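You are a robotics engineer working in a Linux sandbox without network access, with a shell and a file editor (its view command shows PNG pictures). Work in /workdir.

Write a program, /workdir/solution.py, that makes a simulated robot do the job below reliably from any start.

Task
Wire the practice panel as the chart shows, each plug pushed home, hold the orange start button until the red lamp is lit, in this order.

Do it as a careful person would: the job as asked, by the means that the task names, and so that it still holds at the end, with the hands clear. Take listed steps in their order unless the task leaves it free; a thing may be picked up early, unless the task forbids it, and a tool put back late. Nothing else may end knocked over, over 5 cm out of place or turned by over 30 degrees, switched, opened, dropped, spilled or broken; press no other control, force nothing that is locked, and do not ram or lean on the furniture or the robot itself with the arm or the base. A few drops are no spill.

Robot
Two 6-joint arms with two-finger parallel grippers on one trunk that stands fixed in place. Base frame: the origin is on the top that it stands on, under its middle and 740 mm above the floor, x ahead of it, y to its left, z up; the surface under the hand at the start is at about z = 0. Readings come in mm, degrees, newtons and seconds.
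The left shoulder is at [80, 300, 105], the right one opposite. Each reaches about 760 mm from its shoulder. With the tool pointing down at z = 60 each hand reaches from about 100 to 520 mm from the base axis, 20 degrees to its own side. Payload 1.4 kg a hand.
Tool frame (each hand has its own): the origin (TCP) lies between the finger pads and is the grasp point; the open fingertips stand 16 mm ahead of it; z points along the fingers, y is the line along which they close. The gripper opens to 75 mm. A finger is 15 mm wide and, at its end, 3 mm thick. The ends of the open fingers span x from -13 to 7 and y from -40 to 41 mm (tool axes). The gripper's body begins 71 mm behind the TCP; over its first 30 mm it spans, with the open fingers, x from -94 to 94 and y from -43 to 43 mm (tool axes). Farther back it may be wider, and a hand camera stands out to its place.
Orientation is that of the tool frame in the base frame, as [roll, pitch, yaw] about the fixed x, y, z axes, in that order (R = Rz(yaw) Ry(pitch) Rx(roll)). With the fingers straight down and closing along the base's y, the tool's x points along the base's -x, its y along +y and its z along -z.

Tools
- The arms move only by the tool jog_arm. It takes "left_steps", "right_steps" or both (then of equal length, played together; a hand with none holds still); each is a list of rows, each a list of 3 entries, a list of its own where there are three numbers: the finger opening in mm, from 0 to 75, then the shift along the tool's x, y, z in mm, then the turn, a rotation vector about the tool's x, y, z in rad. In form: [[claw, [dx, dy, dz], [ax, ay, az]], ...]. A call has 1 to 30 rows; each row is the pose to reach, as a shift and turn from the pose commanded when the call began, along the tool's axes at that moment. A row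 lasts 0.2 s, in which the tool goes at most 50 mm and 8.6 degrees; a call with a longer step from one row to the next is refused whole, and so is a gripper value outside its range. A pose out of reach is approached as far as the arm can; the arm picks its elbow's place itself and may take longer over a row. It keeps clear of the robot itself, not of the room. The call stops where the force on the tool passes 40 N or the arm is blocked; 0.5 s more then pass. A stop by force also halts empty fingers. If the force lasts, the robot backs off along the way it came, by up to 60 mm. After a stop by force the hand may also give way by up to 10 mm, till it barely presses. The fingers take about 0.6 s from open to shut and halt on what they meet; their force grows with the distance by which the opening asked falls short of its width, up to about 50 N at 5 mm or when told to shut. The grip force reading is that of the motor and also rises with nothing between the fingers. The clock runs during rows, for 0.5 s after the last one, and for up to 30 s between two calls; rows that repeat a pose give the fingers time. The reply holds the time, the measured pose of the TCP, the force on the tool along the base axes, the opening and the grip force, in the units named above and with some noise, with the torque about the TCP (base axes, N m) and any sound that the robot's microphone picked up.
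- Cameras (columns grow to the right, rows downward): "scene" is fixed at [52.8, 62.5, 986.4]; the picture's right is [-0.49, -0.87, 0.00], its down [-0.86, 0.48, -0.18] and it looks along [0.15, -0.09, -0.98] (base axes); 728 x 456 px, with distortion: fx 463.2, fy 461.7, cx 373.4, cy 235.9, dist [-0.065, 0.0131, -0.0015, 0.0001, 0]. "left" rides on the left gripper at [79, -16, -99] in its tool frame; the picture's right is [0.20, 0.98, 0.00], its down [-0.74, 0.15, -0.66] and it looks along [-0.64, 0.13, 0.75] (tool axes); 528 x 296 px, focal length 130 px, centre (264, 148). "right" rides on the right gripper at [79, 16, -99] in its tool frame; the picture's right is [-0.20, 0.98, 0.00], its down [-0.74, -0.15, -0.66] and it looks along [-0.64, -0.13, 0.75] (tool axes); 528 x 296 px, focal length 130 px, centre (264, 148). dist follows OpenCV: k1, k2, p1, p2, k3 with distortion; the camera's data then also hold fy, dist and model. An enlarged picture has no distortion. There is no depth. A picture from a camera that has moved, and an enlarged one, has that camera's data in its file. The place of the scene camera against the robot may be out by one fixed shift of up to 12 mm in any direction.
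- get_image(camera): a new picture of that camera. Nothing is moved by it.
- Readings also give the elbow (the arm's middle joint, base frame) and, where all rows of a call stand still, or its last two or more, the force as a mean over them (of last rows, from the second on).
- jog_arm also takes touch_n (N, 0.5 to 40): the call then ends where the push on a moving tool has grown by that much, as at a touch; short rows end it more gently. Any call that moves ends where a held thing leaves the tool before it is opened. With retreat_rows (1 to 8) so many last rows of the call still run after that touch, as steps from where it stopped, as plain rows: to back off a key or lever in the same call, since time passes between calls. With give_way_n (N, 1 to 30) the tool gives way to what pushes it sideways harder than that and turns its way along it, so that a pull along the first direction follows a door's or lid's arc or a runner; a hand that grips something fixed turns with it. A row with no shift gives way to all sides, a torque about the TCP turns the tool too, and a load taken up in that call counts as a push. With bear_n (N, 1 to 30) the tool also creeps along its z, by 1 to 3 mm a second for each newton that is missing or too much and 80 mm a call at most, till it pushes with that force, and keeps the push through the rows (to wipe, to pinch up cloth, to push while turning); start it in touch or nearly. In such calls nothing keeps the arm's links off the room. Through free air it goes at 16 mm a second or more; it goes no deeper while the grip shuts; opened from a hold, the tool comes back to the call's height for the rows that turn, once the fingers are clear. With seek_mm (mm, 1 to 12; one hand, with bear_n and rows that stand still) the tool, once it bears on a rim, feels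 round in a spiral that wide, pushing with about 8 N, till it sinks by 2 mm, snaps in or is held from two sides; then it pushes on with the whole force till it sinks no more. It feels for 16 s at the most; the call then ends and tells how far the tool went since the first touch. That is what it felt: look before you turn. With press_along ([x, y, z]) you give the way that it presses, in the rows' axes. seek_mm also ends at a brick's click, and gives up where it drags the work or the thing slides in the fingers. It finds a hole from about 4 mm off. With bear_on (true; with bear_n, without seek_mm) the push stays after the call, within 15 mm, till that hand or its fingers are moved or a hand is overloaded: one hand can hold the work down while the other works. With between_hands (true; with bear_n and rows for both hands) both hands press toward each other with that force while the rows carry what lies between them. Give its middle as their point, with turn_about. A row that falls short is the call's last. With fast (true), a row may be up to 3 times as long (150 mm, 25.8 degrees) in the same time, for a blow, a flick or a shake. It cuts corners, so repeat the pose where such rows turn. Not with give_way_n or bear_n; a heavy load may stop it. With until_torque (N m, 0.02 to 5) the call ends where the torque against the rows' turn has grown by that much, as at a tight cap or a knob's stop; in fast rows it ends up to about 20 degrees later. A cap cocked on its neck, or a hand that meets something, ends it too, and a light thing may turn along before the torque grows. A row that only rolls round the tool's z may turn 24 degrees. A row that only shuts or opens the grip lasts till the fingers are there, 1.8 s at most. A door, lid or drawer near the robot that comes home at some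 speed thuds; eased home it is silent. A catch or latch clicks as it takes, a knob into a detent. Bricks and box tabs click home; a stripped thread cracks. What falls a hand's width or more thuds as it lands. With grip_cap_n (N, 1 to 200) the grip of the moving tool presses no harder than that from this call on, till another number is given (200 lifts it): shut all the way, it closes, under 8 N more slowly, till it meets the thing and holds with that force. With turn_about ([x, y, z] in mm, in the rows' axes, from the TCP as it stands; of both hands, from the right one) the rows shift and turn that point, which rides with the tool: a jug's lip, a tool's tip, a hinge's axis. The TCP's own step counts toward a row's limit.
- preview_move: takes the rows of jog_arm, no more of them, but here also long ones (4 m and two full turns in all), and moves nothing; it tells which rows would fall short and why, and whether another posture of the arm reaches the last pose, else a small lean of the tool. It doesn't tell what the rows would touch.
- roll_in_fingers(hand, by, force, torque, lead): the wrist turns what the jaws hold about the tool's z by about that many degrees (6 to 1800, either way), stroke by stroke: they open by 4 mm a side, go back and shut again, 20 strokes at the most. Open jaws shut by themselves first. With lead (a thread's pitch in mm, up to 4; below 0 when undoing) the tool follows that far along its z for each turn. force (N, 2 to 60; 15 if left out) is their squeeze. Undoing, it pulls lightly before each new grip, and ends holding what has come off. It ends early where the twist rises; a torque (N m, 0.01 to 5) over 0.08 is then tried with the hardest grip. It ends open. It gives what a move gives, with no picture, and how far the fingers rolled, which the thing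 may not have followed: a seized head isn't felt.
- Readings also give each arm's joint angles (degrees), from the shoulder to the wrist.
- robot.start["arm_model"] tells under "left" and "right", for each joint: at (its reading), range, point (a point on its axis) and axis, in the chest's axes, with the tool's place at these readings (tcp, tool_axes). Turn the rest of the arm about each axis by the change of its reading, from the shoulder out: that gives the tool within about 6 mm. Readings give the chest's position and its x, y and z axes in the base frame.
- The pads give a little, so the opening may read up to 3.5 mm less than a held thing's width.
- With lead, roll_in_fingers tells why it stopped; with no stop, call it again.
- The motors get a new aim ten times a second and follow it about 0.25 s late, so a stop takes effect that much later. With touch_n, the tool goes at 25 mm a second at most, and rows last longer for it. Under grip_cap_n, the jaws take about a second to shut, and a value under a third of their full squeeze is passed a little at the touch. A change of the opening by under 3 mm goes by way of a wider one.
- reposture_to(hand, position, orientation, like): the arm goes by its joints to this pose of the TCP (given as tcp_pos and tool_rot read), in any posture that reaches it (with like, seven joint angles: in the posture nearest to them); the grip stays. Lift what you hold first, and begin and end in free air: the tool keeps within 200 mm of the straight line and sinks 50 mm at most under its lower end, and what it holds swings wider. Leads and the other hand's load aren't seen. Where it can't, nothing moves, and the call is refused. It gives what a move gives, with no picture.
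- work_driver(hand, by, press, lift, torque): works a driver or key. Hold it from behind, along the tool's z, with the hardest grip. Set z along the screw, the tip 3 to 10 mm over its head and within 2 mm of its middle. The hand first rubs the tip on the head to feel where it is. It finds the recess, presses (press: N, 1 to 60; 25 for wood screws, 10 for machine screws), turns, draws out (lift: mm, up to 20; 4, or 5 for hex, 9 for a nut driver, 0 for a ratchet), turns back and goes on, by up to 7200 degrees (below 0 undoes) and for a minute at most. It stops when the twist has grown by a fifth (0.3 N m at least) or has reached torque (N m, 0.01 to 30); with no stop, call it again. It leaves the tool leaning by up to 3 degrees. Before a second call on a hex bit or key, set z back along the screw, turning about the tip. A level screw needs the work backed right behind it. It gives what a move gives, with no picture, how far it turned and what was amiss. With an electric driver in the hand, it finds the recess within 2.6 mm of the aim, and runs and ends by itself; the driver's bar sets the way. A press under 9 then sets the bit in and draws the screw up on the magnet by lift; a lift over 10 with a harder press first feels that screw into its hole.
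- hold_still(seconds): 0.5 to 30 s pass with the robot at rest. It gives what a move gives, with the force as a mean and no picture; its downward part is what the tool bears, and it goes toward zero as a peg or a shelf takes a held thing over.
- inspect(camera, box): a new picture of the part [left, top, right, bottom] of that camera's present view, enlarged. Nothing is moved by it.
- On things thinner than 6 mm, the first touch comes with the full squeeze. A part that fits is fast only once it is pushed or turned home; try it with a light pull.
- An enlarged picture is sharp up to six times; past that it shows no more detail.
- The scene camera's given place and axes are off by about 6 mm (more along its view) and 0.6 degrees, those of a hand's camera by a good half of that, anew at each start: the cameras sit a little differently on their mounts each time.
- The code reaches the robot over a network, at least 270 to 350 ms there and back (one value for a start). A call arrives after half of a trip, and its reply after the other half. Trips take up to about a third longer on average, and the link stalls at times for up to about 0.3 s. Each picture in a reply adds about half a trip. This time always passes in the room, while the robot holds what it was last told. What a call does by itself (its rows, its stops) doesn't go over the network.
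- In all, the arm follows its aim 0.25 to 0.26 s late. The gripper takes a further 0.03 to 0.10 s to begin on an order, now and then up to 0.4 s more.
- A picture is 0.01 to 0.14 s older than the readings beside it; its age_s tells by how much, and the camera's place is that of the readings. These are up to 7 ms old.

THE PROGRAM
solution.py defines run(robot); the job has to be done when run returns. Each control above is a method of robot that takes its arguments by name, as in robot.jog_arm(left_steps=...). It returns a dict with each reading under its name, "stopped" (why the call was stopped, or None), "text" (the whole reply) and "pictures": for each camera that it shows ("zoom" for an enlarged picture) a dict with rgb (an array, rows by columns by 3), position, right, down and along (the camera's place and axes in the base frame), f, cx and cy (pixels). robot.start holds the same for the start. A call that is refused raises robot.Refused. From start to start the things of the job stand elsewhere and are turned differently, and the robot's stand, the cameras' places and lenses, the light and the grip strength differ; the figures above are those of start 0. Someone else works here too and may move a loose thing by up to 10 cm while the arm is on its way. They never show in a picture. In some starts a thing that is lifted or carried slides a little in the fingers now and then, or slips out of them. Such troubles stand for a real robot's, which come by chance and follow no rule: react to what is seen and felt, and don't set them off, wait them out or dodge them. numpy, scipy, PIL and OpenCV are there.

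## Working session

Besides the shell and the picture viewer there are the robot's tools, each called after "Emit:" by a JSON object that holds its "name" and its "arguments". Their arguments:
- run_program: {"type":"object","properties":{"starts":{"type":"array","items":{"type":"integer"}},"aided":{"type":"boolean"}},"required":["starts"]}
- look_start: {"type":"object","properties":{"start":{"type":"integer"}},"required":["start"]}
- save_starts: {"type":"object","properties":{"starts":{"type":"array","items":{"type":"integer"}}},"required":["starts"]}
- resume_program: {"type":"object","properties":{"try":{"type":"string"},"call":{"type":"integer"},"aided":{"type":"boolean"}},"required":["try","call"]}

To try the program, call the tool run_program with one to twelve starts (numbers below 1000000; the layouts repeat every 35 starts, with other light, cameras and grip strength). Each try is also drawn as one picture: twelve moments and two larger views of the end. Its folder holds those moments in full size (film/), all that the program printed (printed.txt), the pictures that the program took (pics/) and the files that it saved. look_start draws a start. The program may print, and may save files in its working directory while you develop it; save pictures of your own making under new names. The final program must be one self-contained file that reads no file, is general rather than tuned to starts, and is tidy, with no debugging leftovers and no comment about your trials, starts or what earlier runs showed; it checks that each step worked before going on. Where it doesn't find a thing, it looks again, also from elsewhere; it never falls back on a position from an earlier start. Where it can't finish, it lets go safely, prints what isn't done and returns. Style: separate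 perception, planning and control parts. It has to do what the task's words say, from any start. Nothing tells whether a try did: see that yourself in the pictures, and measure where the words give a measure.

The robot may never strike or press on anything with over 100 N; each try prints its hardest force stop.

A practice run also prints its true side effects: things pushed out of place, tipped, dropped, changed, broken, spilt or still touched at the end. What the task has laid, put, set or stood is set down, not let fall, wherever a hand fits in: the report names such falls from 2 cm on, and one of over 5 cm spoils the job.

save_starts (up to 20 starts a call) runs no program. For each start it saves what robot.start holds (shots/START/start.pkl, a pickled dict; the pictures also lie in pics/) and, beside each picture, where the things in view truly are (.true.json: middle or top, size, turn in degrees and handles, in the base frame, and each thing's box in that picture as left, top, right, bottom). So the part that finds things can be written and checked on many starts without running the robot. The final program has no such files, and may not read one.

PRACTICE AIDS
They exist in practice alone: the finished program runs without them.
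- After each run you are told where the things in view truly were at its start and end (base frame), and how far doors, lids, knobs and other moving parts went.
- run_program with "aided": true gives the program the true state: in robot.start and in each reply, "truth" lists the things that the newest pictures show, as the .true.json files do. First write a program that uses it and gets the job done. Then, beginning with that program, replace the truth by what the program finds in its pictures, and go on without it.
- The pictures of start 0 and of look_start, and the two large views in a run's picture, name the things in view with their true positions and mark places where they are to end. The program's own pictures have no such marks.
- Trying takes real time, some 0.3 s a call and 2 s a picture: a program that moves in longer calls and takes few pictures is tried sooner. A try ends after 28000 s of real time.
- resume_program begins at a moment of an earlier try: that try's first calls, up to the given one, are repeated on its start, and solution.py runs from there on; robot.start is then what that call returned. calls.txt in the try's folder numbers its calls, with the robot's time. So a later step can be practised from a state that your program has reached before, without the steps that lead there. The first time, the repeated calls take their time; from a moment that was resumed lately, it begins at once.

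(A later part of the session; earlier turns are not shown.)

```bash
cd /workdir && cat parts/f_planning.py parts/g_control.py
```

```text
# ======================================================================================================
# Planning
# ======================================================================================================

BEST_GRIP_ANGLE, GRIP_ANGLES = 30.0, (10.0, 43.0)
PICK_OPENING, RELEASE_OPENING, WIDE_OPEN = 27.0, 20.0, 74.0
PIVOT_HEIGHT, PIVOT_SWING, WRIST_GIVE = 65.0, 54.0, 5.0
LEASH, SNAP_FORCE = 280.0, 20.0

# Ways to straddle a plug, tighter and tighter: the opening, how far off its middle, the least free room, the cost.
STRADDLES = [(PICK_OPENING, 0, 0, 0), (19, 0, 0, 1.5), (19, 2.5, 0, 2.5), (19, -2.5, 0, 2.5), (19, 4.5, -2, 4), (19, -4.5, -2, 4)]


def hand_balls(opening, camera_y):
    """Balls (x, y, z, radius) that cover a hand with some room for error, in the tool's frame."""
    finger = [(5, 14, 2), (-2, 14, 2), (3.5, 5, 3.5), (-9, 5, 3.5), (2, -8, 5.5), (-20, -7, 5.5), (0, -24, 8), (-18, -24, 8),
              (-35, -24, 8), (-2, -44, 11), (-28, -44, 11), (-53, -44, 11), (-82, -62, 14)]
    return np.array([(x, side * (opening / 2 + 0.8 * r), z, r) for x, z, r in finger for side in (-1, 1)]
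                    + [(x, y, -77, 18) for x in (-6, -44, -82) for y in (-30, 0, 30)]
                    + [(-44, 0, z, 38) for z in (-110, -140, -170)]
                    + [(20, 0, -122, 16), (55, camera_y / 2, -118, 16), (88, camera_y, -109, 26)])


def plug_balls(held):
    along = np.array([(16, 2.5), (8, 2.5), (-4, 6.5), (-17, 6.5), (-30, 6.5)])
    return np.c_[apply(held, along[:, :1] * UP), along[:, 1]]


def tilted(camera_side, tilt):
    """Tool rotations with the fingers down and the camera toward a level direction, sunk by a tilt."""
    angle = np.radians(tilt)[..., None]
    return frame(-np.cos(angle) * UP - np.sin(angle) * camera_side, np.cross(camera_side, UP), np.zeros(3))[..., :3, :3]


def shortfall(value, wanted):
    return np.maximum(1 - value / wanted, 0) ** 2


@dataclass
class Choice:
    """A planned tool pose, what it costs, and the direction and the finger opening that belong to it."""
    cost: float
    tool: np.ndarray
    way: np.ndarray = None
    opening: float = None


@dataclass
class Room:
    """What the hands have to keep clear of."""
    pole: np.ndarray
    chart: np.ndarray = None
    seated: dict = field(default_factory=dict)

    def plug_distance(self, points):
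        return reduce(np.minimum, [segment_distance(points, top_of(socket), top_of(socket) + 65 * UP) - PLUG_RADIUS
                                   for socket in self.seated], np.full(points.shape[:-1], 999.0))

    def sight_room(self, eyes, target):
        """How far the lines of sight to a target pass from the seated plugs."""
        return self.plug_distance(target + np.linspace(0, 1, 25)[:, None] * (eyes - target)[:, None]).min(1)

    def solid_distance(self, points):
        """How far points are from the panel and the plugs in it."""
        return np.minimum(box_distance(points, *FIXED_BOXES[0]), self.plug_distance(points))

    def distance(self, points):
        x, _, z = np.moveaxis(points, -1, 0)
        from_pole = length(points[..., :2] - self.pole[:2])
        distances = [z, BACK_WALL - x, from_pole - 26, np.maximum(from_pole - 52, z - 40), self.plug_distance(points)]
        distances += [box_distance(points, *box) for box in FIXED_BOXES]
        if self.chart is None:
            distances.append(box_distance(points, *CHART_ZONE))
        else:
            local = apply(inv(self.chart), points)
            behind = box_distance(local, CHART_SIZE * [0, -0.5, 0], CHART_SIZE * [1, 0.5, 1])
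            distances.append(np.maximum(local @ CHART_NORMAL, behind) - 10)
        return reduce(np.minimum, distances)


class Planner:
    """Chooses poses and routes for one arm while the other stands still."""

    def __init__(self, room, arm, other):
        self.room, self.arm, self.other = room, arm, other

    def own_room(self, q, balls):
        """The least free room between a hand and its own arm or the camera pole, for a stack of joint angles."""
        model = self.arm.model
        hand, joints = apply(model.tool(q), balls[:, :3]), model.skeleton(q)
        upper_arm = joints[:, :1] + np.linspace(0, 0.8, 6)[:, None] * (joints[:, 1:2] - joints[:, :1])
        distances = [length(hand[:, :, None] - upper_arm[:, None]).min(2) - 42, length(hand[..., :2] - self.room.pole[:2]) - 26,
                     segment_distance(hand, model.foot, model.foot + 90 * UP) - 50]
        return (reduce(np.minimum, distances) - balls[:, 3]).min(1)

    def other_distance(self, points):
        other = self.other
        chain = [other.model.foot, *other.model.skeleton(other.q), other.tool[:3, 3]]
        rods = [*zip(chain, chain[1:], (55, 50, 45, 45, 65)), (chain[-2], other.camera[:3, 3], 40)]
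        return reduce(np.minimum, [segment_distance(points, a, b) - radius for a, b, radius in rods])

    def clearance(self, q, opening, held=None, anchor=None):
        """The least free room around the arm for a stack of joint angles; anchor is the lead's fixed end."""
        model = self.arm.model
        balls = hand_balls(opening, model.seat[1, 3])
        balls = balls if held is None else np.r_[balls, plug_balls(held)]
        tools, joints = model.tool(q), model.skeleton(q)
        links = [joints[:, k] + share * (joints[:, k + 1] - joints[:, k]) for k in (0, 1) for share in (0.25, 0.5, 0.75, 1)]
        points = np.concatenate([apply(tools, balls[:, :3]), np.stack(links, 1)], 1)
        distances = np.minimum(self.room.distance(points), self.other_distance(points)) - np.r_[balls[:, 3], [45] * len(links)]
        clear = np.minimum(distances.min(1), self.own_room(q, balls))
        return clear if anchor is None else np.minimum(clear, LEASH - length(tools[:, :3, 3] - anchor))

    def rate(self, stages, opening, least=0.0, wanted=12.0, held=None, anchor=None):
        """What it costs to go through each row of tool poses (stage, option, 4, 4); infinite where it cannot."""
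        q, margin = self.arm.model.solve(np.asarray(stages))
        margin = margin.min(0)
        costs, able = np.full(len(margin), np.inf), np.flatnonzero(margin > 1.5)
        if len(able):
            clear = np.min([self.clearance(stage[able], opening, held, anchor) for stage in q], 0)
            twist = ((q[0, able, 4] - 90) / 60) ** 2 + (q[0, able, 5] / 150) ** 2
            costs[able] = np.where(clear < least, np.inf, twist + 4 * shortfall(margin[able], 10) + 4 * shortfall(clear, wanted))
        return costs

    @staticmethod
    def ranked(costs, tools, ways=None, opening=None):
        return [Choice(costs[i], tools[i], None if ways is None else ways[i], opening)
                for i in np.argsort(costs) if np.isfinite(costs[i])]

    def rests(self):
        """Folded poses off to the arm's own side, where it is out of the way and out of the picture."""
        model = self.arm.model
        ahead, outward = bearing(model.base[:3, 0]), np.sign(model.kinematics.foot[1])
        swing, reach = grid(np.r_[-30:91:15.0], [230.0, 270.0])
        way = heading(ahead + outward * swing)
        tools = pose(tilted(-way, np.full(len(way), 35.0)), model.foot + reach[:, None] * way + 200 * UP)
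        return self.ranked(self.rate([tools], WIDE_OPEN, 5, 60) + ((swing - 55) / 50) ** 2 + reach / 200, tools)

    def outlooks(self, target, stand_off, clearance, tilts=(10, 25, 40, 55)):
        """Poses from which the fingers point at a target, so that the camera has it in free view."""
        azimuth, tilt, roll, distance = grid(np.r_[0:360:20.0], np.array(tilts, float), [-30.0, 0, 30], stand_off)
        R = tilted(heading(azimuth), tilt) @ turn(UP, roll)
        tools = pose(R, target - distance[:, None] * R[:, :, 2])
        hidden = shortfall(self.room.sight_room(apply(tools, self.arm.model.seat[:3, 3]), target), 12)
        return self.ranked(self.rate([tools], WIDE_OPEN, clearance, clearance + 30) + (tilt / 90) ** 2 + 2 * hidden, tools)

    def lookouts(self, target):
        """Outlooks from which the plug in the other hand is seen from the side."""
        choices = self.outlooks(target, [130.0, 170.0, 220.0, 280.0], 20, (20, 32, 44))
        for choice in choices:
            sight = apply(choice.tool, self.arm.model.seat[:3, 3]) - target
            sideways = abs(unit(sight) @ self.other.tool[:3, 1])
            hidden = self.room.sight_room(np.array([target + sight]), target + 20 * UP)[0] < 4
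            choice.cost += 8 * shortfall(sideways, 0.85) + 20 * (sideways < 0.4) + 3 * hidden + length(sight) / 150
        return sorted((choice for choice in choices if choice.cost < 20), key=lambda choice: choice.cost)

    def unlike(self, choices, count):
        """The best choice and others that differ most from it and from each other in their joint angles."""
        q = self.arm.model.solve(np.array([choice.tool for choice in choices]).reshape(-1, 4, 4))[0]
        costs, taken = np.array([choice.cost for choice in choices]), [0][:len(choices)]
        while 0 < len(taken) < min(count, len(choices)):
            taken.append(int((length(q[:, None] - q[taken]).min(1) - 12 * costs).argmax()))
        return [choices[i] for i in taken]

    def grasps(self, plug, others=()):
        """Ways to take a loose plug by its body, best first. Each way is the direction to come in from."""
        axis = plug[:3, 2]
        azimuth, tip, lean = grid(np.r_[0:360:18.0], np.r_[-24:25:8.0], np.r_[-24:25:8.0])
        R = tilted(heading(bearing(axis) + azimuth), -tip) @ turn([1, 0, 0], lean)
        across, skew, along = np.moveaxis(axis @ R, 1, 0)
        skew, to_turn = np.degrees(np.arcsin(skew.clip(-1, 1))), np.abs(np.degrees(np.arctan2(across, along)) - BEST_GRIP_ANGLE)
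        fair = np.abs(skew) < 20
        R, plain = R[fair], (to_turn / 15 + 3 * (to_turn > PIVOT_SWING + 6) + (lean / 14) ** 2 + (skew / 13) ** 2)[fair]
        ways, choices = unit(UP - R[:, 2:, 1] * R[:, :, 1] - 0.5 * R[:, :, 2]), []
        for opening, aside, least, extra in STRADDLES:
            if choices and choices[0].cost < plain.min() + extra + 1:
                break
            tools = placed(R, PINCH + [0, aside, 0], apply(plug, [0, 0, -HOLD_BACK]))
            tips = apply(tools, [[1, side * (opening / 2 + 1.5), FINGER_TIP] for side in (-1, 1)])
            costs = plain + extra + self.rate([shifted(tools, rise * ways) for rise in (8, 45)], opening, least, 5)
            for other in others:
                apart = segment_distance(tips, apply(other, [0, 0, -BOOT_END]), apply(other, PIN_TIP)).min(1)
                costs += 12 * shortfall(apart - PLUG_RADIUS, 9)
            choices = sorted(choices + self.ranked(costs, tools, ways, opening), key=lambda choice: choice.cost)
        return choices

    def pivots(self, held, here, toward, far_end=None, anchor=None):
        """Poses in which a wall of the panel has turned a held plug upright. Each way leads back from that wall.

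        To spare the wrist, the hand may come at the wall askew."""
        angle = grip_angle(held)
        turned = np.clip(BEST_GRIP_ANGLE - WRIST_GIVE * np.sign(angle - BEST_GRIP_ANGLE) - angle, -PIVOT_SWING, PIVOT_SWING)
        walls, outs = square_outline(PIVOT_HEIGHT * UP, PANEL_HALF, 11)
        site, askew, extra = grid(np.arange(len(walls)), np.r_[-30:31:6.0], [0.0, 10.0])
        sites, ways = walls[site] + PLUG_RADIUS * outs[site], heading(bearing(outs[site]) + askew)
        tools = placed(tilted(np.sign(turned) * ways, angle + turned - np.sign(turned) * extra), PINCH, sites)
        start = self.pivot_start(held, tools, ways)
        costs = self.rate([tools, start, shifted(start, 45 * UP)], 2 * PLUG_RADIUS, 0, 6, anchor=anchor)
        costs += self.rate([start], 2 * PLUG_RADIUS, 0, 6, held) / 2 + 1.5 * (extra > 0) + (askew / 18) ** 2
        costs += 0 if far_end is None else np.maximum(length(sites - far_end) - 150, 0) / 25
        return self.ranked(costs + length(sites - here) / 60 + length(sites - toward) / 150, tools, ways)

    @staticmethod
    def pivot_start(held, tool, way):
        """The pose from which the pin sets out toward the wall, low enough to ride up it."""
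        tip = apply(tool @ held, PIN_TIP)
        beyond = ((apply(tool, PINCH) - tip) * way).sum(-1) - PLUG_RADIUS
        return shifted(tool, (beyond[..., None] + 12) * way - np.clip(tip[..., 2:] - 24, 0, 16) * UP)

    def insertions(self, held, socket, anchor=None):
        """Tool poses with the held plug home in a socket. The camera sees the socket, and the arm has room to push."""
        model = self.arm.model
        tools = seated_plug(socket) @ pose(turn(UP, np.r_[0:360:10.0]), np.zeros(3)) @ inv(held)
        stages = [tools, shifted(tools, (PIN_LENGTH + 4) * UP), shifted(tools, 70 * UP)]
        costs = self.rate(stages, RELEASE_OPENING, 0, 14, anchor=anchor)
        aims = model.aim_to_press(model.solve(tools)[0], held[:3, 3], SNAP_FORCE + 2)
        costs += 3 * shortfall(self.own_room(aims, hand_balls(0, model.seat[1, 3])) + 15, 25).clip(0, 3)
        costs += 3 * shortfall(model.kinematics.margin(aims) + 2, 6).clip(0, 3)
        free = self.room.sight_room(apply(stages[1], model.seat[:3, 3]), top_of(socket))
        return self.ranked(costs + np.where(free < 4, np.inf, 4 * shortfall(free, 22)), tools)

    def berths(self, held, near, others, anchor=None):
        """Poses that lay a held plug on the open table, as flat as the hand can. Each way is its pin's direction."""
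        sites = np.concatenate([square_outline(np.zeros(3), PANEL_HALF + apart, 7)[0] for apart in (70, 120)])
        site, azimuth = grid(np.arange(len(sites)), np.r_[0:360:30.0])
        side = np.sign(grip_angle(held))
        R = tilted(heading(azimuth), np.full(len(site), np.clip(grip_angle(held) - 90 * side, -24, 24)))
        tools, balls = placed(R, PINCH, sites[site]), np.r_[plug_balls(held), hand_balls(0, 0)[:4]]
        tools = shifted(tools, -(apply(tools[0], balls[:, :3])[:, 2] - balls[:, 3]).min() * UP)
        costs = self.rate([shifted(tools, rise * UP) for rise in (8, 60)], RELEASE_OPENING, 0, 6, anchor=anchor)
        costs += sum(8 * shortfall(length(sites[site] - other[:3, 3]), 70) for other in others)
        return self.ranked(costs + length(sites[site] - near) / 80, tools, side * heading(azimuth))

    def presses(self, button, lamp):
        """Poses with the shut fingertips on a button and a lamp in the camera's view."""
        azimuth, tilt = grid(np.r_[0:360:15.0], [0.0, 10, 20, 30])
        tools = placed(tilted(heading(azimuth), tilt), SHUT_TIPS, button)
        costs = self.rate([shifted(tools, rise * UP) for rise in (6, 35, 70)], 0, 0, 5)
        crowd = self.room.plug_distance(apply(tools, hand_balls(0, 0)[:, :3])).min(1)
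        eyes = apply(tools, self.arm.model.seat[:3, 3])
        hidden = shortfall(self.room.sight_room(eyes, lamp), 20) + shortfall(angle_between(lamp - eyes, button - eyes), 12)
        return self.ranked(costs + ((tilt - 15) / 20) ** 2 + 4 * shortfall(crowd, 50) + 4 * hidden, tools)

    def route(self, goal, opening, held=None, anchor=None):
        """Joint angles to pass on the way to a goal, keeping clear of everything; None if there is no way."""
        model, start = self.arm.model, self.arm.q
        low, high = (model.kinematics.limits + [3, -3]).T
        ends = np.array([start, goal])
        lifted = [model.solve(shifted(model.tool(ends), rise * UP))[0] for rise in (30, 70, 130)]
        raised = [ends + [0, -back, fold, -fold / 2, 0, 0] for back, fold in ((10, 0), (20, 8), (35, 25), (45, 15))]
        nodes = np.r_[ends, np.clip(np.concatenate(lifted + raised), low, high)]
        pairs = np.array(np.triu_indices(len(nodes), 1))
        shares = (1 - np.cos(np.linspace(0, np.pi, 17)))[:, None] / 2
        paths = nodes[pairs[0], None] + shares * (nodes[pairs[1]] - nodes[pairs[0]])[:, None]
        tools = model.tool(paths)
        steps = length(np.diff(tools[..., :3, 3], axis=1)) + 1.5 * length(np.diff(paths, axis=1))
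        clear = self.clearance(paths.reshape(-1, 6), opening, held, anchor).reshape(len(paths), -1)
        height = tools[..., 2, 3]
        over_panel = np.maximum(1 - box_distance(tools[..., :2, 3], -PANEL_HALF, PANEL_HALF) / 60, 0).clip(0, 1)
        toll = 1 + 25 * shortfall(clear, 30) + 8 * shortfall(height, 110 + 90 * over_panel)
        costs = 30 + (steps * (toll[:, 1:] + toll[:, :-1]) / 2).sum(1)
        allowed = clear.min(1) > min(0, clear[0, 0], clear[0, -1]) - 2
        graph = np.zeros((len(nodes), len(nodes)))
        graph[tuple(pairs[:, allowed])] = costs[allowed]
        totals, before = dijkstra(graph, directed=False, indices=0, return_predecessors=True)
        if not np.isfinite(totals[1]):
            return None
        order = [1]
        while before[order[0]] != 0:
            order.insert(0, before[order[0]])
        return nodes[order]
# ======================================================================================================
# Control
# ======================================================================================================


class Setback(Exception):
    """A step did not work."""


class Rig:
    """Passes calls on to the robot, and keeps its latest readings and the sounds it has heard."""

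    def __init__(self, robot):
        self.robot, self.start, self.readings, self.sounds = robot, robot.start, dict(robot.start), []

    def call(self, control, **arguments):
        try:
            reply = getattr(self.robot, control)(**arguments)
        except self.robot.Refused as refusal:
            raise Setback(f'{control} was refused: {refusal}')
        self.readings.update(reply)
        self.sounds += [line for line in reply['text'].splitlines() if line.startswith('heard')]
        return reply

    def heard(self, sound, since):
        return any(sound in line for line in self.sounds[since:])

    def picture(self, camera, whole=None, points=None):
        """A new picture, enlarged to the given points as far as the whole view has them."""
        if points is None:
            return self.call('get_image', camera=camera)['pictures'][camera]
        pixels = np.clip(whole.project(points), 0, whole.size)
        size = whole.size * np.clip((np.ptp(pixels, axis=0) / whole.size).max(), 1 / 6, 0.98)
        corner = np.clip((pixels.min(0) + pixels.max(0) - size) / 2, 0, whole.size - size)
        box = [int(round(value)) for value in (*corner, *(corner + size))]
        return self.call('inspect', camera=camera, box=box)['pictures']['zoom']


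def eased(effort):
    """Rising shares of a move, a row each, that start and end gently and do at most one unit of effort."""
    for count in range(2, 999):
        speeds = np.minimum(1, np.minimum(np.arange(1, count + 1) / 2.5, np.arange(count, 0, -1) ** 1.5 / 6))
        if speeds.sum() >= effort:
            return np.cumsum(speeds) / speeds.sum()


class Arm:
    """One arm. It moves in joint space, with the motors' aim ahead of the joints by their friction (in degrees)."""

    FRICTION = np.array([0.2, 0.5, 0.42, 0.42, 0.35, 0.3])
    ROW_MM, ROW_DEGREES, ROWS = 36.0, 7.0, 30

    def __init__(self, rig, name, robot_pose):
        self.rig, self.name = rig, name
        self.first_picture = rig.start['pictures'][name]
        self.kinematics = Kinematics(rig.start['arm_model'][name], np.array(rig.start['chest position']))
        self.model = ArmModel(self.kinematics, robot_pose, inv(self.read_tool(rig.start)) @ camera_pose(self.first_picture))
        self.lead, self.opening = np.zeros(6), float(np.clip(self.gap, 0, 75))

    def read_tool(self, readings):
        angles, position = (readings[f'{self.name}_{key}'] for key in ('tool_rot', 'tcp_pos'))
        return pose(Rotation.from_euler('xyz', angles, degrees=True).as_matrix(), position)

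    @property
    def q(self):
        return self.kinematics.solve(self.read_tool(self.rig.readings))[0]

    @property
    def unloaded(self):
        """The joint angles that the arm would go to if it pressed on nothing."""
        return self.q + self.lead - self.lead.clip(-self.FRICTION, self.FRICTION)

    @property
    def tool(self):
        return self.model.tool(self.q)

    @property
    def camera(self):
        return self.tool @ self.model.seat

    @property
    def gap(self):
        return self.rig.readings[f'{self.name}_finger_gap']

    def look(self, points=None):
        picture = self.rig.picture(self.name, View(self.first_picture, self.camera, (0, 0)), points)
        return View(picture, self.camera, self.model.doubt)

    def look_at_hand(self, points):
        """A view of points of the tool's frame, posed in that frame."""
        return View(self.rig.picture(self.name, View(self.first_picture, self.model.seat, (0, 0)), points), self.model.seat, (0, 0))

    def jog(self, changes, **options):
        rows = [[self.opening, change[:3, 3].tolist(), np.radians(rotvec(change[:3, :3])).tolist()] for change in changes]
        return self.rig.call('jog_arm', **{f'{self.name}_steps': rows}, **options)

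    def set_fingers(self, opening, **options):
        self.opening = float(opening)
        self.jog([IDENTITY] * 3, **options)

    def move(self, waypoints, pace=1.0, pressing=False, **options):
        """Go through joint angles. Tells whether a force stopped the arm."""
        corners = np.r_[[self.unloaded], np.clip(waypoints, *(self.kinematics.limits + [0.6, -0.6]).T)]
        path = np.concatenate([np.linspace(a, b, 2 + int(np.abs(b - a).max()))[1:] for a, b in zip(corners, corners[1:])])
        leads, turned_at = [self.lead.clip(-self.FRICTION, self.FRICTION)], corners[0]
        for q in path:
            going = np.abs(q - turned_at) > 0.04
            leads.append(np.where(going, np.sign(q - turned_at), leads[-1] / self.FRICTION).clip(-1, 1) * self.FRICTION)
            turned_at = np.where(going, q, turned_at)
        aims = np.r_[corners[:1], path] + leads
        tools = self.kinematics.forward(aims)
        changes = change_between(tools[:-1], tools[1:])
        efforts = np.maximum(length(changes[:, :3]) / self.ROW_DEGREES, length(changes[:, 3:]) / self.ROW_MM) / pace
        done = np.r_[0, np.cumsum(efforts + 1e-9)]
        shares = np.r_[0, eased(done[-1]), 1]
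        rows = self.kinematics.forward(np.stack([np.interp(shares * done[-1], done, aim) for aim in aims.T], 1))
        for first in range(1, len(rows), self.ROWS):
            if self.jog(inv(rows[first - 1]) @ rows[first:first + self.ROWS], **options)['stopped']:
                self.lead = np.zeros(6)
                return True
        self.lead = aims[-1] - self.q
        if not pressing:
            slid = np.abs(self.q - corners[0]) > 0.12
            self.lead = np.where(slid & (np.abs(leads[-1]) >= self.FRICTION), leads[-1], self.lead.clip(-self.FRICTION, self.FRICTION))
        return False

    def glide(self, goal, pace=0.4, **options):
        """Move the tool along a straight line. Tells whether a force stopped it."""
        start = self.model.tool(self.unloaded)
        change = change_between(start, goal)
        shares = np.linspace(0, 1, 2 + int(length(change) / 8))[1:]
        q, margin = self.model.solve(np.array([nudged(start, share * change) for share in shares]))
        if margin[-1] < -2.5:
            raise Setback(f'the {self.name} arm cannot reach its goal')
        return self.move(q, pace, **options)

    def settle(self, goal, point, tolerance, tries=3):
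        """Glide until a point of the tool is where the goal pose has it."""
        for _ in range(tries):
            if self.glide(goal):
                raise Setback(f'the {self.name} hand met something')
            if length(apply(self.tool, point) - apply(goal, point)) < tolerance:
                break

    def bear(self, goal, point, force, pace=0.12):
        """Go to a pose close by, with the aim so far beyond it that a point of the tool presses down with a force."""
        return self.move([self.model.aim_to_press(self.model.solve(goal)[0], point, force)], pace, pressing=True)
```

```bash
cd /workdir && cat parts/h_skills.py
```

```text
# ======================================================================================================
# Skills: what one arm does by sight
# ======================================================================================================

HOME_TOLERANCE = 1.3


class Worker:
    """An arm with its planner and its camera. Its partner works the other arm, and watches when it plugs in.

    held is the pose of the plug in its fingers. far_end is where the lead's other plug is, and anchor the same
    if that one is seated."""

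    def __init__(self, room, arm, other):
        self.room, self.arm, self.planner = room, arm, Planner(room, arm, other)
        self.partner = self.colour = self.held = self.anchor = self.far_end = None
        self.seats, self.resting, self.watching = [], False, False

    def travel(self, goal, opening=None):
        """Go to a tool pose by a free route."""
        arm, loaded = self.arm, self.held is not None
        arm.opening, arm.model.fix = arm.opening if opening is None else opening, IDENTITY
        self.resting = self.watching = False
        for _ in range(2):
            route = self.planner.route(arm.model.solve(goal)[0], max(arm.gap, arm.opening), self.held, self.anchor if loaded else None)
            if route is None:
                raise Setback(f'the {arm.name} arm has no free route')
            if arm.move(route, 0.7 if loaded else 1.0):
                raise Setback(f'the {arm.name} arm met something on its way')
            if length(arm.tool[:3, 3] - goal[:3, 3]) < 15:
                return
        raise Setback(f'the {arm.name} arm fell short')

    def lift(self, height):
        """Raise the tool straight up, as far as the arm can."""
        for rise in (height, height / 2, height / 4):
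            with suppress(Setback):
                return self.arm.glide(shifted(self.arm.tool, rise * UP))

    def rest(self):
        """Draw the arm back to its own side."""
        for choice in [] if self.resting else self.planner.rests()[:4]:
            try:
                self.travel(choice.tool, WIDE_OPEN)
                self.resting = True
                break
            except Setback:
                self.lift(30)
        if not self.resting:
            raise Setback(f'the {self.arm.name} arm cannot draw back')

    # --- Seeing ---

    def sight(self, points):
        """Look at some points. If the panel is in the view, learn from it where the hand truly is."""
        view = self.arm.look(points)
        if locate_on_panel(view):
            self.arm.model.learn(self.arm.q, view.pose)
        return view

    def sight_fingers(self):
        """Learn where the camera sits on the hand from the open fingers, until two pictures agree on it."""
        arm = self.arm
        if len(self.seats) < 2 or np.sort(length(np.array(self.seats) - arm.model.seat[:3, 3]))[1] > 0.7:
            seat = find_camera_seat(arm.look_at_hand(cube(FINGER_MARK * [1, 0, 0.7], [1, 60, 22])), arm.gap)
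            if seat is not None:
                self.seats.append(seat[:3, 3])
                arm.model.seat = pose(seat[:3, :3], np.median(self.seats, 0))

    def calibrate(self):
        """Learn the camera's seat and the arm's errors from several views of the fingers and the panel."""
        self.sight_fingers()
        for choice in self.planner.unlike(self.planner.outlooks(PANEL_TOP * UP, [130.0, 190.0], 45), 9):
            with suppress(Setback):
                self.travel(choice.tool, WIDE_OPEN)
                self.sight_fingers()
                self.sight(cube(PANEL_TOP * UP, [115, 180, 0]))
            if len(self.arm.model.sightings) >= 4:
                break

    def watch(self, socket):
        """Go to where the camera has a socket and the partner's plug in view from the side, if it can."""
        for choice in self.planner.unlike(self.planner.lookouts(top_of(socket))[:80], 3):
            with suppress(Setback):
                self.travel(choice.tool, WIDE_OPEN)
                self.watching = self.sight(disc(top_of(socket), 90)).located
            if self.watching:
                break

    def sight_lying(self, plug, radius):
        """The loose plug that is nearest to where one was, and the other plugs in view."""
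        middle = apply(plug, PLUG_MIDDLE)
        for wider in (1, 1.6):
            near_panel = radius > 100 and self.room.solid_distance(middle) < 50
            view = (self.sight if near_panel else self.arm.look)(disc(middle, wider * radius))
            ignored = unlikely_pixels(view, self.room)
            found = {colour: find_lying_plugs(view, colour, ignored, plug if colour == self.colour else None)
                     for colour in LEAD_COLOURS}
            if found[self.colour]:
                found[self.colour].sort(key=lambda sighting: length(sighting.middle - middle) - 30 * sighting.worth)
                return found[self.colour].pop(0).pose, [sighting.pose for sighting in sum(found.values(), [])]
        raise Setback(f'no {self.colour} plug lies under the {self.arm.name} hand')

    def sight_rise(self, socket):
        """How far a plug stands out of a socket that is in view; None if none is seen in it."""
        lookers = [self] + [self.partner] * self.partner.watching
        views = [worker.sight(cube(top_of(socket) + 15 * UP, [45, 45, 20])) for worker in lookers]
        rises = [find_standing_plug(view, self.colour, socket) for view in views if view.located]
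        rises = [rise for rise in rises if rise is not None]
        return np.mean(rises) if rises else None

    def examine(self, socket):
        """How far a plug stands out of a socket, looked at from several sides; None if the socket is empty."""
        rises = []
        for choice in self.planner.unlike(self.planner.outlooks(top_of(socket) + 15 * UP, [110.0, 150.0], 25, (25, 40)), 4):
            with suppress(Setback):
                self.travel(choice.tool, WIDE_OPEN)
                rises += [rise for rise in [self.sight_rise(socket)] if rise is not None]
            if len(rises) > 1 or rises and rises[0] < HOME_TOLERANCE / 2:
                break
        return np.mean(rises) if rises else None

    def check_grip(self):
        if not HELD_GAPS[0] < self.arm.gap < HELD_GAPS[1]:
            self.held = None
            raise Setback(f'the {self.colour} plug is not in the fingers')

    def sight_held(self, own=None, side=None):
        """See how the plug lies in the fingers, in a view of the hand's own camera and maybe one from the side."""
        self.check_grip()
        own = own or self.arm.look_at_hand(cube(PINCH + [12, 0, 10], [36, 12, 30]))
        own.pose = self.arm.model.seat
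        if side:
            side.pose = inv(self.arm.tool) @ side.pose
        for views in [[own, side], [side], [own]] if side else [[own]]:
            sighting = find_held_plug(views, self.colour, self.held)
            if sighting:
                self.held = sighting.pose
                return sighting

    def sight_socket(self, socket):
        """Where the held pin's tip is from the top of a socket, by pictures that show both."""
        close, wide = (np.r_[disc(top_of(socket), radius), apply(self.arm.tool, cube(PINCH, 10))] for radius in (52, 130))
        own = self.sight(close)
        if not own.located and not self.sight(wide).located:
            raise Setback(f'the {self.arm.name} camera does not make out the panel around socket {socket}')
        self.sight_held(own, self.partner.sight(close) if self.partner.watching else None)
        return apply(self.arm.tool @ self.held, PIN_TIP) - top_of(socket)

    # --- Picking up and laying down ---

    def choose_grasp(self, plug, others):
        choices = self.planner.grasps(plug, others)
        if not choices:
            raise Setback(f'the {self.arm.name} hand cannot take the {self.colour} plug where it lies')
        return min(choices[:40], key=lambda c: c.cost + length(change_between(self.arm.tool, c.tool)[:3]) / 30)

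    def approach(self, plug, grasp):
        """Come close over a loose plug, following it by sight. Gives its pose and the grasp."""
        for _ in range(4):
            self.travel(shifted(grasp.tool, 70 * grasp.way), PICK_OPENING)
            before, (plug, others) = grasp, self.sight_lying(plug, 130)
            grasp = self.choose_grasp(plug, others)
            if length(change_between(before.tool, grasp.tool)) < 45:
                self.arm.opening = grasp.opening
                self.arm.settle(shifted(grasp.tool, 24 * grasp.way), PINCH, 3)
                before, (plug, others) = grasp, self.sight_lying(plug, 55)
                grasp = self.choose_grasp(plug, others)
                if length(change_between(before.tool, grasp.tool)) < 20:
                    return plug, grasp
        raise Setback(f'the {self.colour} plug does not lie still')

    def grip(self, plug):
        self.arm.set_fingers(0, grip_cap_n=200)
        self.held = held_plug(grip_angle(inv(self.arm.tool) @ plug))
        self.check_grip()

    def let_go(self):
        self.arm.set_fingers(RELEASE_OPENING)
        self.held = None
        self.lift(60)

    def pick(self, plug, grasp):
        """Set the fingertips on the ground to both sides of a loose plug, grip it and lift it."""
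        arm = self.arm
        plug, grasp = self.approach(plug, grasp)
        arm.opening = grasp.opening
        arm.settle(shifted(grasp.tool, 13 * grasp.way), PINCH, 1.5)
        arm.glide(shifted(grasp.tool, -2 * grasp.way), 0.15, pressing=True)
        arm.bear(shifted(grasp.tool, -2 * UP), SHUT_TIPS, 2.5)
        self.grip(plug)
        arm.glide(shifted(arm.tool, 40 * grasp.way))
        self.sight_held()

    def lay_down(self, berth):
        self.travel(shifted(berth.tool, 50 * UP))
        self.arm.glide(shifted(berth.tool, -2 * UP), 0.2, pressing=True)
        self.let_go()

    # --- Turning the plug in the fingers ---

    def pivot(self, toward):
        """Turn the plug in a light grip by leading its pin against the panel's wall until it lies flat on it."""
        arm = self.arm
        choices = self.planner.pivots(self.held, arm.tool[:3, 3], toward, self.far_end, self.anchor)
        if not choices:
            raise Setback('there is no place to turn the plug')
        end, way = choices[0].tool, choices[0].way
        start = self.planner.pivot_start(self.held, end, way)
        self.travel(shifted(start, 45 * UP))
        self.sight(disc(apply(end, PINCH) - 50 * way - 13 * UP, 85))
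        self.check_grip()
        arm.settle(start, PINCH, 2)
        arm.set_fingers(0, grip_cap_n=2)
        try:
            beyond, apart = 10.0, np.inf
            for _ in range(5):
                arm.glide(shifted(end, -beyond * way), 0.1, pressing=True)
                before, apart = apart, (apply(arm.tool, PINCH) - apply(end, PINCH)) @ way + 3.5
                if apart < 0 or before - apart < 0.6:
                    break
                beyond += min(1.5 + 1.2 * apart, 6)
            pressed = arm.tool
            arm.glide(shifted(pressed, -4 * way), pressing=True)
        finally:
            arm.set_fingers(0, grip_cap_n=200)
        self.held = held_plug(grip_angle(inv(pressed) @ frame(-UP, way, UP)), grip_place(self.held)[0] - 1, 2.5)
        arm.glide(shifted(arm.tool, 12 * way))
        self.lift(50)
        self.sight_held()

    def is_straight(self):
        return bool(GRIP_ANGLES[0] < grip_angle(self.held) < GRIP_ANGLES[1])

    def straighten(self, toward):
        """Bring the plug nearly in line with the fingers."""
        for _ in range(4):
            if not self.is_straight():
                self.pivot(toward)
        if not self.is_straight():
            raise Setback(f'the {self.colour} plug does not turn in the fingers')

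    # --- Plugging in ---

    def upright(self):
        """The tool's rotation in which the held plug points straight down."""
        return turn_onto((self.arm.tool @ self.held)[:3, 2], -UP) @ self.arm.tool[:3, :3]

    def line_up(self, socket):
        """Bring the pin's tip just over the socket's hole."""
        arm = self.arm
        for step in range(7):
            off = self.sight_socket(socket)
            lean, tip = angle_between((arm.tool @ self.held)[:3, 2], -UP), apply(self.held, PIN_TIP)
            if not GRIP_ANGLES[0] - 5 < grip_angle(self.held) < GRIP_ANGLES[1] + 4:
                raise Setback(f'the {self.colour} plug lies askew in the fingers')
            if off[2] < -2:
                self.lift(20)
            elif length(off[:2]) < 0.7 + 0.12 * step and off[2] < 6.5 and lean < 3:
                return
            else:
                height = 6 if off[2] > 14 else 3.5
                R = self.upright() if height > 5 or lean > 1.8 else arm.tool[:3, :3]
                arm.settle(placed(R, tip, top_of(socket) + height * UP), tip, 0.1 + 0.12 * height)

    def push_home(self, socket):
        """Push a plug whose pin is in the socket until it snaps in, rocking it if it binds. Tells whether it is home."""
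        arm, rig, front = self.arm, self.arm.rig, self.held[:3, 3]
        upright, since = self.upright(), len(rig.sounds)
        for force, rock in ((12, 0), (SNAP_FORCE, 0), (SNAP_FORCE, 2), (SNAP_FORCE, -2), (27, 0)):
            if arm.bear(placed(upright @ turn([0, 1, 0], np.float64(rock)), front, top_of(socket)), front, force):
                break
            if rig.heard('snap', since):
                break
        arm.bear(placed(upright, front, top_of(socket)), front, 2, 0.3)
        off = self.sight_socket(socket)
        return length(off[:2]) < 3 and off[2] + PIN_LENGTH < (4 if rig.heard('snap', since) else 0.8)

    def plug_in(self, socket):
        """Lead the pin into the socket and push it home. Tells whether that worked."""
        for _ in range(3):
            self.line_up(socket)
            self.arm.bear(shifted(self.arm.tool, -11 * UP), apply(self.held, PIN_TIP), 3, 0.08)
            off = self.sight_socket(socket)
            if off[2] < -3 and length(off[:2]) < 3 and self.push_home(socket):
                return True
            self.lift(25)
        return False

    def leave_seated(self, socket):
        """Let go of a plug in a socket. Tells whether it is then seen to be home."""
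        self.room.seated[socket] = self.colour
        self.let_go()
        rise = self.sight_rise(socket)
        return rise is not None and rise < HOME_TOLERANCE

    def insert(self, socket):
        """Put the held plug into a socket, from one side after another. Tells whether it was seen to stay home."""
        tried = []
        for _ in range(3):
            self.partner.rest()
            self.straighten(top_of(socket))
            choices = self.planner.insertions(self.held, socket, self.anchor)
            if not choices:
                raise Setback(f'the {self.arm.name} hand cannot reach socket {socket}')
            tool = min(choices, key=lambda c: c.cost + 5 * sum(length(change_between(c.tool, t)[:3]) < 35 for t in tried)).tool
            try:
                self.travel(shifted(tool, (PIN_LENGTH + 30) * UP))
                self.check_grip()
                self.partner.watch(socket)
                if self.plug_in(socket):
                    return self.leave_seated(socket)
            except Setback:
                self.check_grip()
                self.lift(30)
            tried += [tool] * self.is_straight()
        raise Setback(f'the {self.colour} plug does not go into socket {socket}')

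    def reseat(self, socket, rise):
        """Take hold of a plug that stands out of its socket, and push it home. Tells whether it was seen to stay so."""
        choices = self.planner.insertions(held_plug(BEST_GRIP_ANGLE), socket)
        if not choices:
            raise Setback(f'the {self.arm.name} hand cannot reach socket {socket}')
        self.travel(shifted(choices[0].tool, 60 * UP), PICK_OPENING)
        self.partner.watch(socket)
        try:
            for height in (35, rise):
                self.sight(disc(top_of(socket), 70))
                self.arm.settle(shifted(choices[0].tool, height * UP), PINCH, 1.2)
            self.grip(seated_plug(socket))
            self.sight_socket(socket)
            self.push_home(socket)
        finally:
            home = self.leave_seated(socket)
        return home

    # --- Pressing the button ---

    def hold_start(self, press):
        """Hold START down until the RUN lamp is seen to light. Tells whether it did."""
        arm, around = self.arm, disc((top_of('START') + top_of('RUN')) / 2, 85)
        self.travel(shifted(press.tool, 70 * UP), 0)
        for height in (20, 4):
            self.sight(around)
            arm.settle(shifted(press.tool, height * UP), SHUT_TIPS, 1.5)
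        try:
            view = self.sight(around)
            if not view.located:
                raise Setback(f'the {arm.name} camera does not make out the button')
            unlit = lamp_glow(view)
            for force in (5, 5, 9, 9, 14, 14):
                arm.bear(shifted(press.tool, -BUTTON_TRAVEL * UP), SHUT_TIPS, force)
                arm.rig.call('hold_still', seconds=2)
                if is_lit(lamp_glow(self.sight(around)), unlit):
                    return True
            return False
        finally:
            self.lift(70)
```

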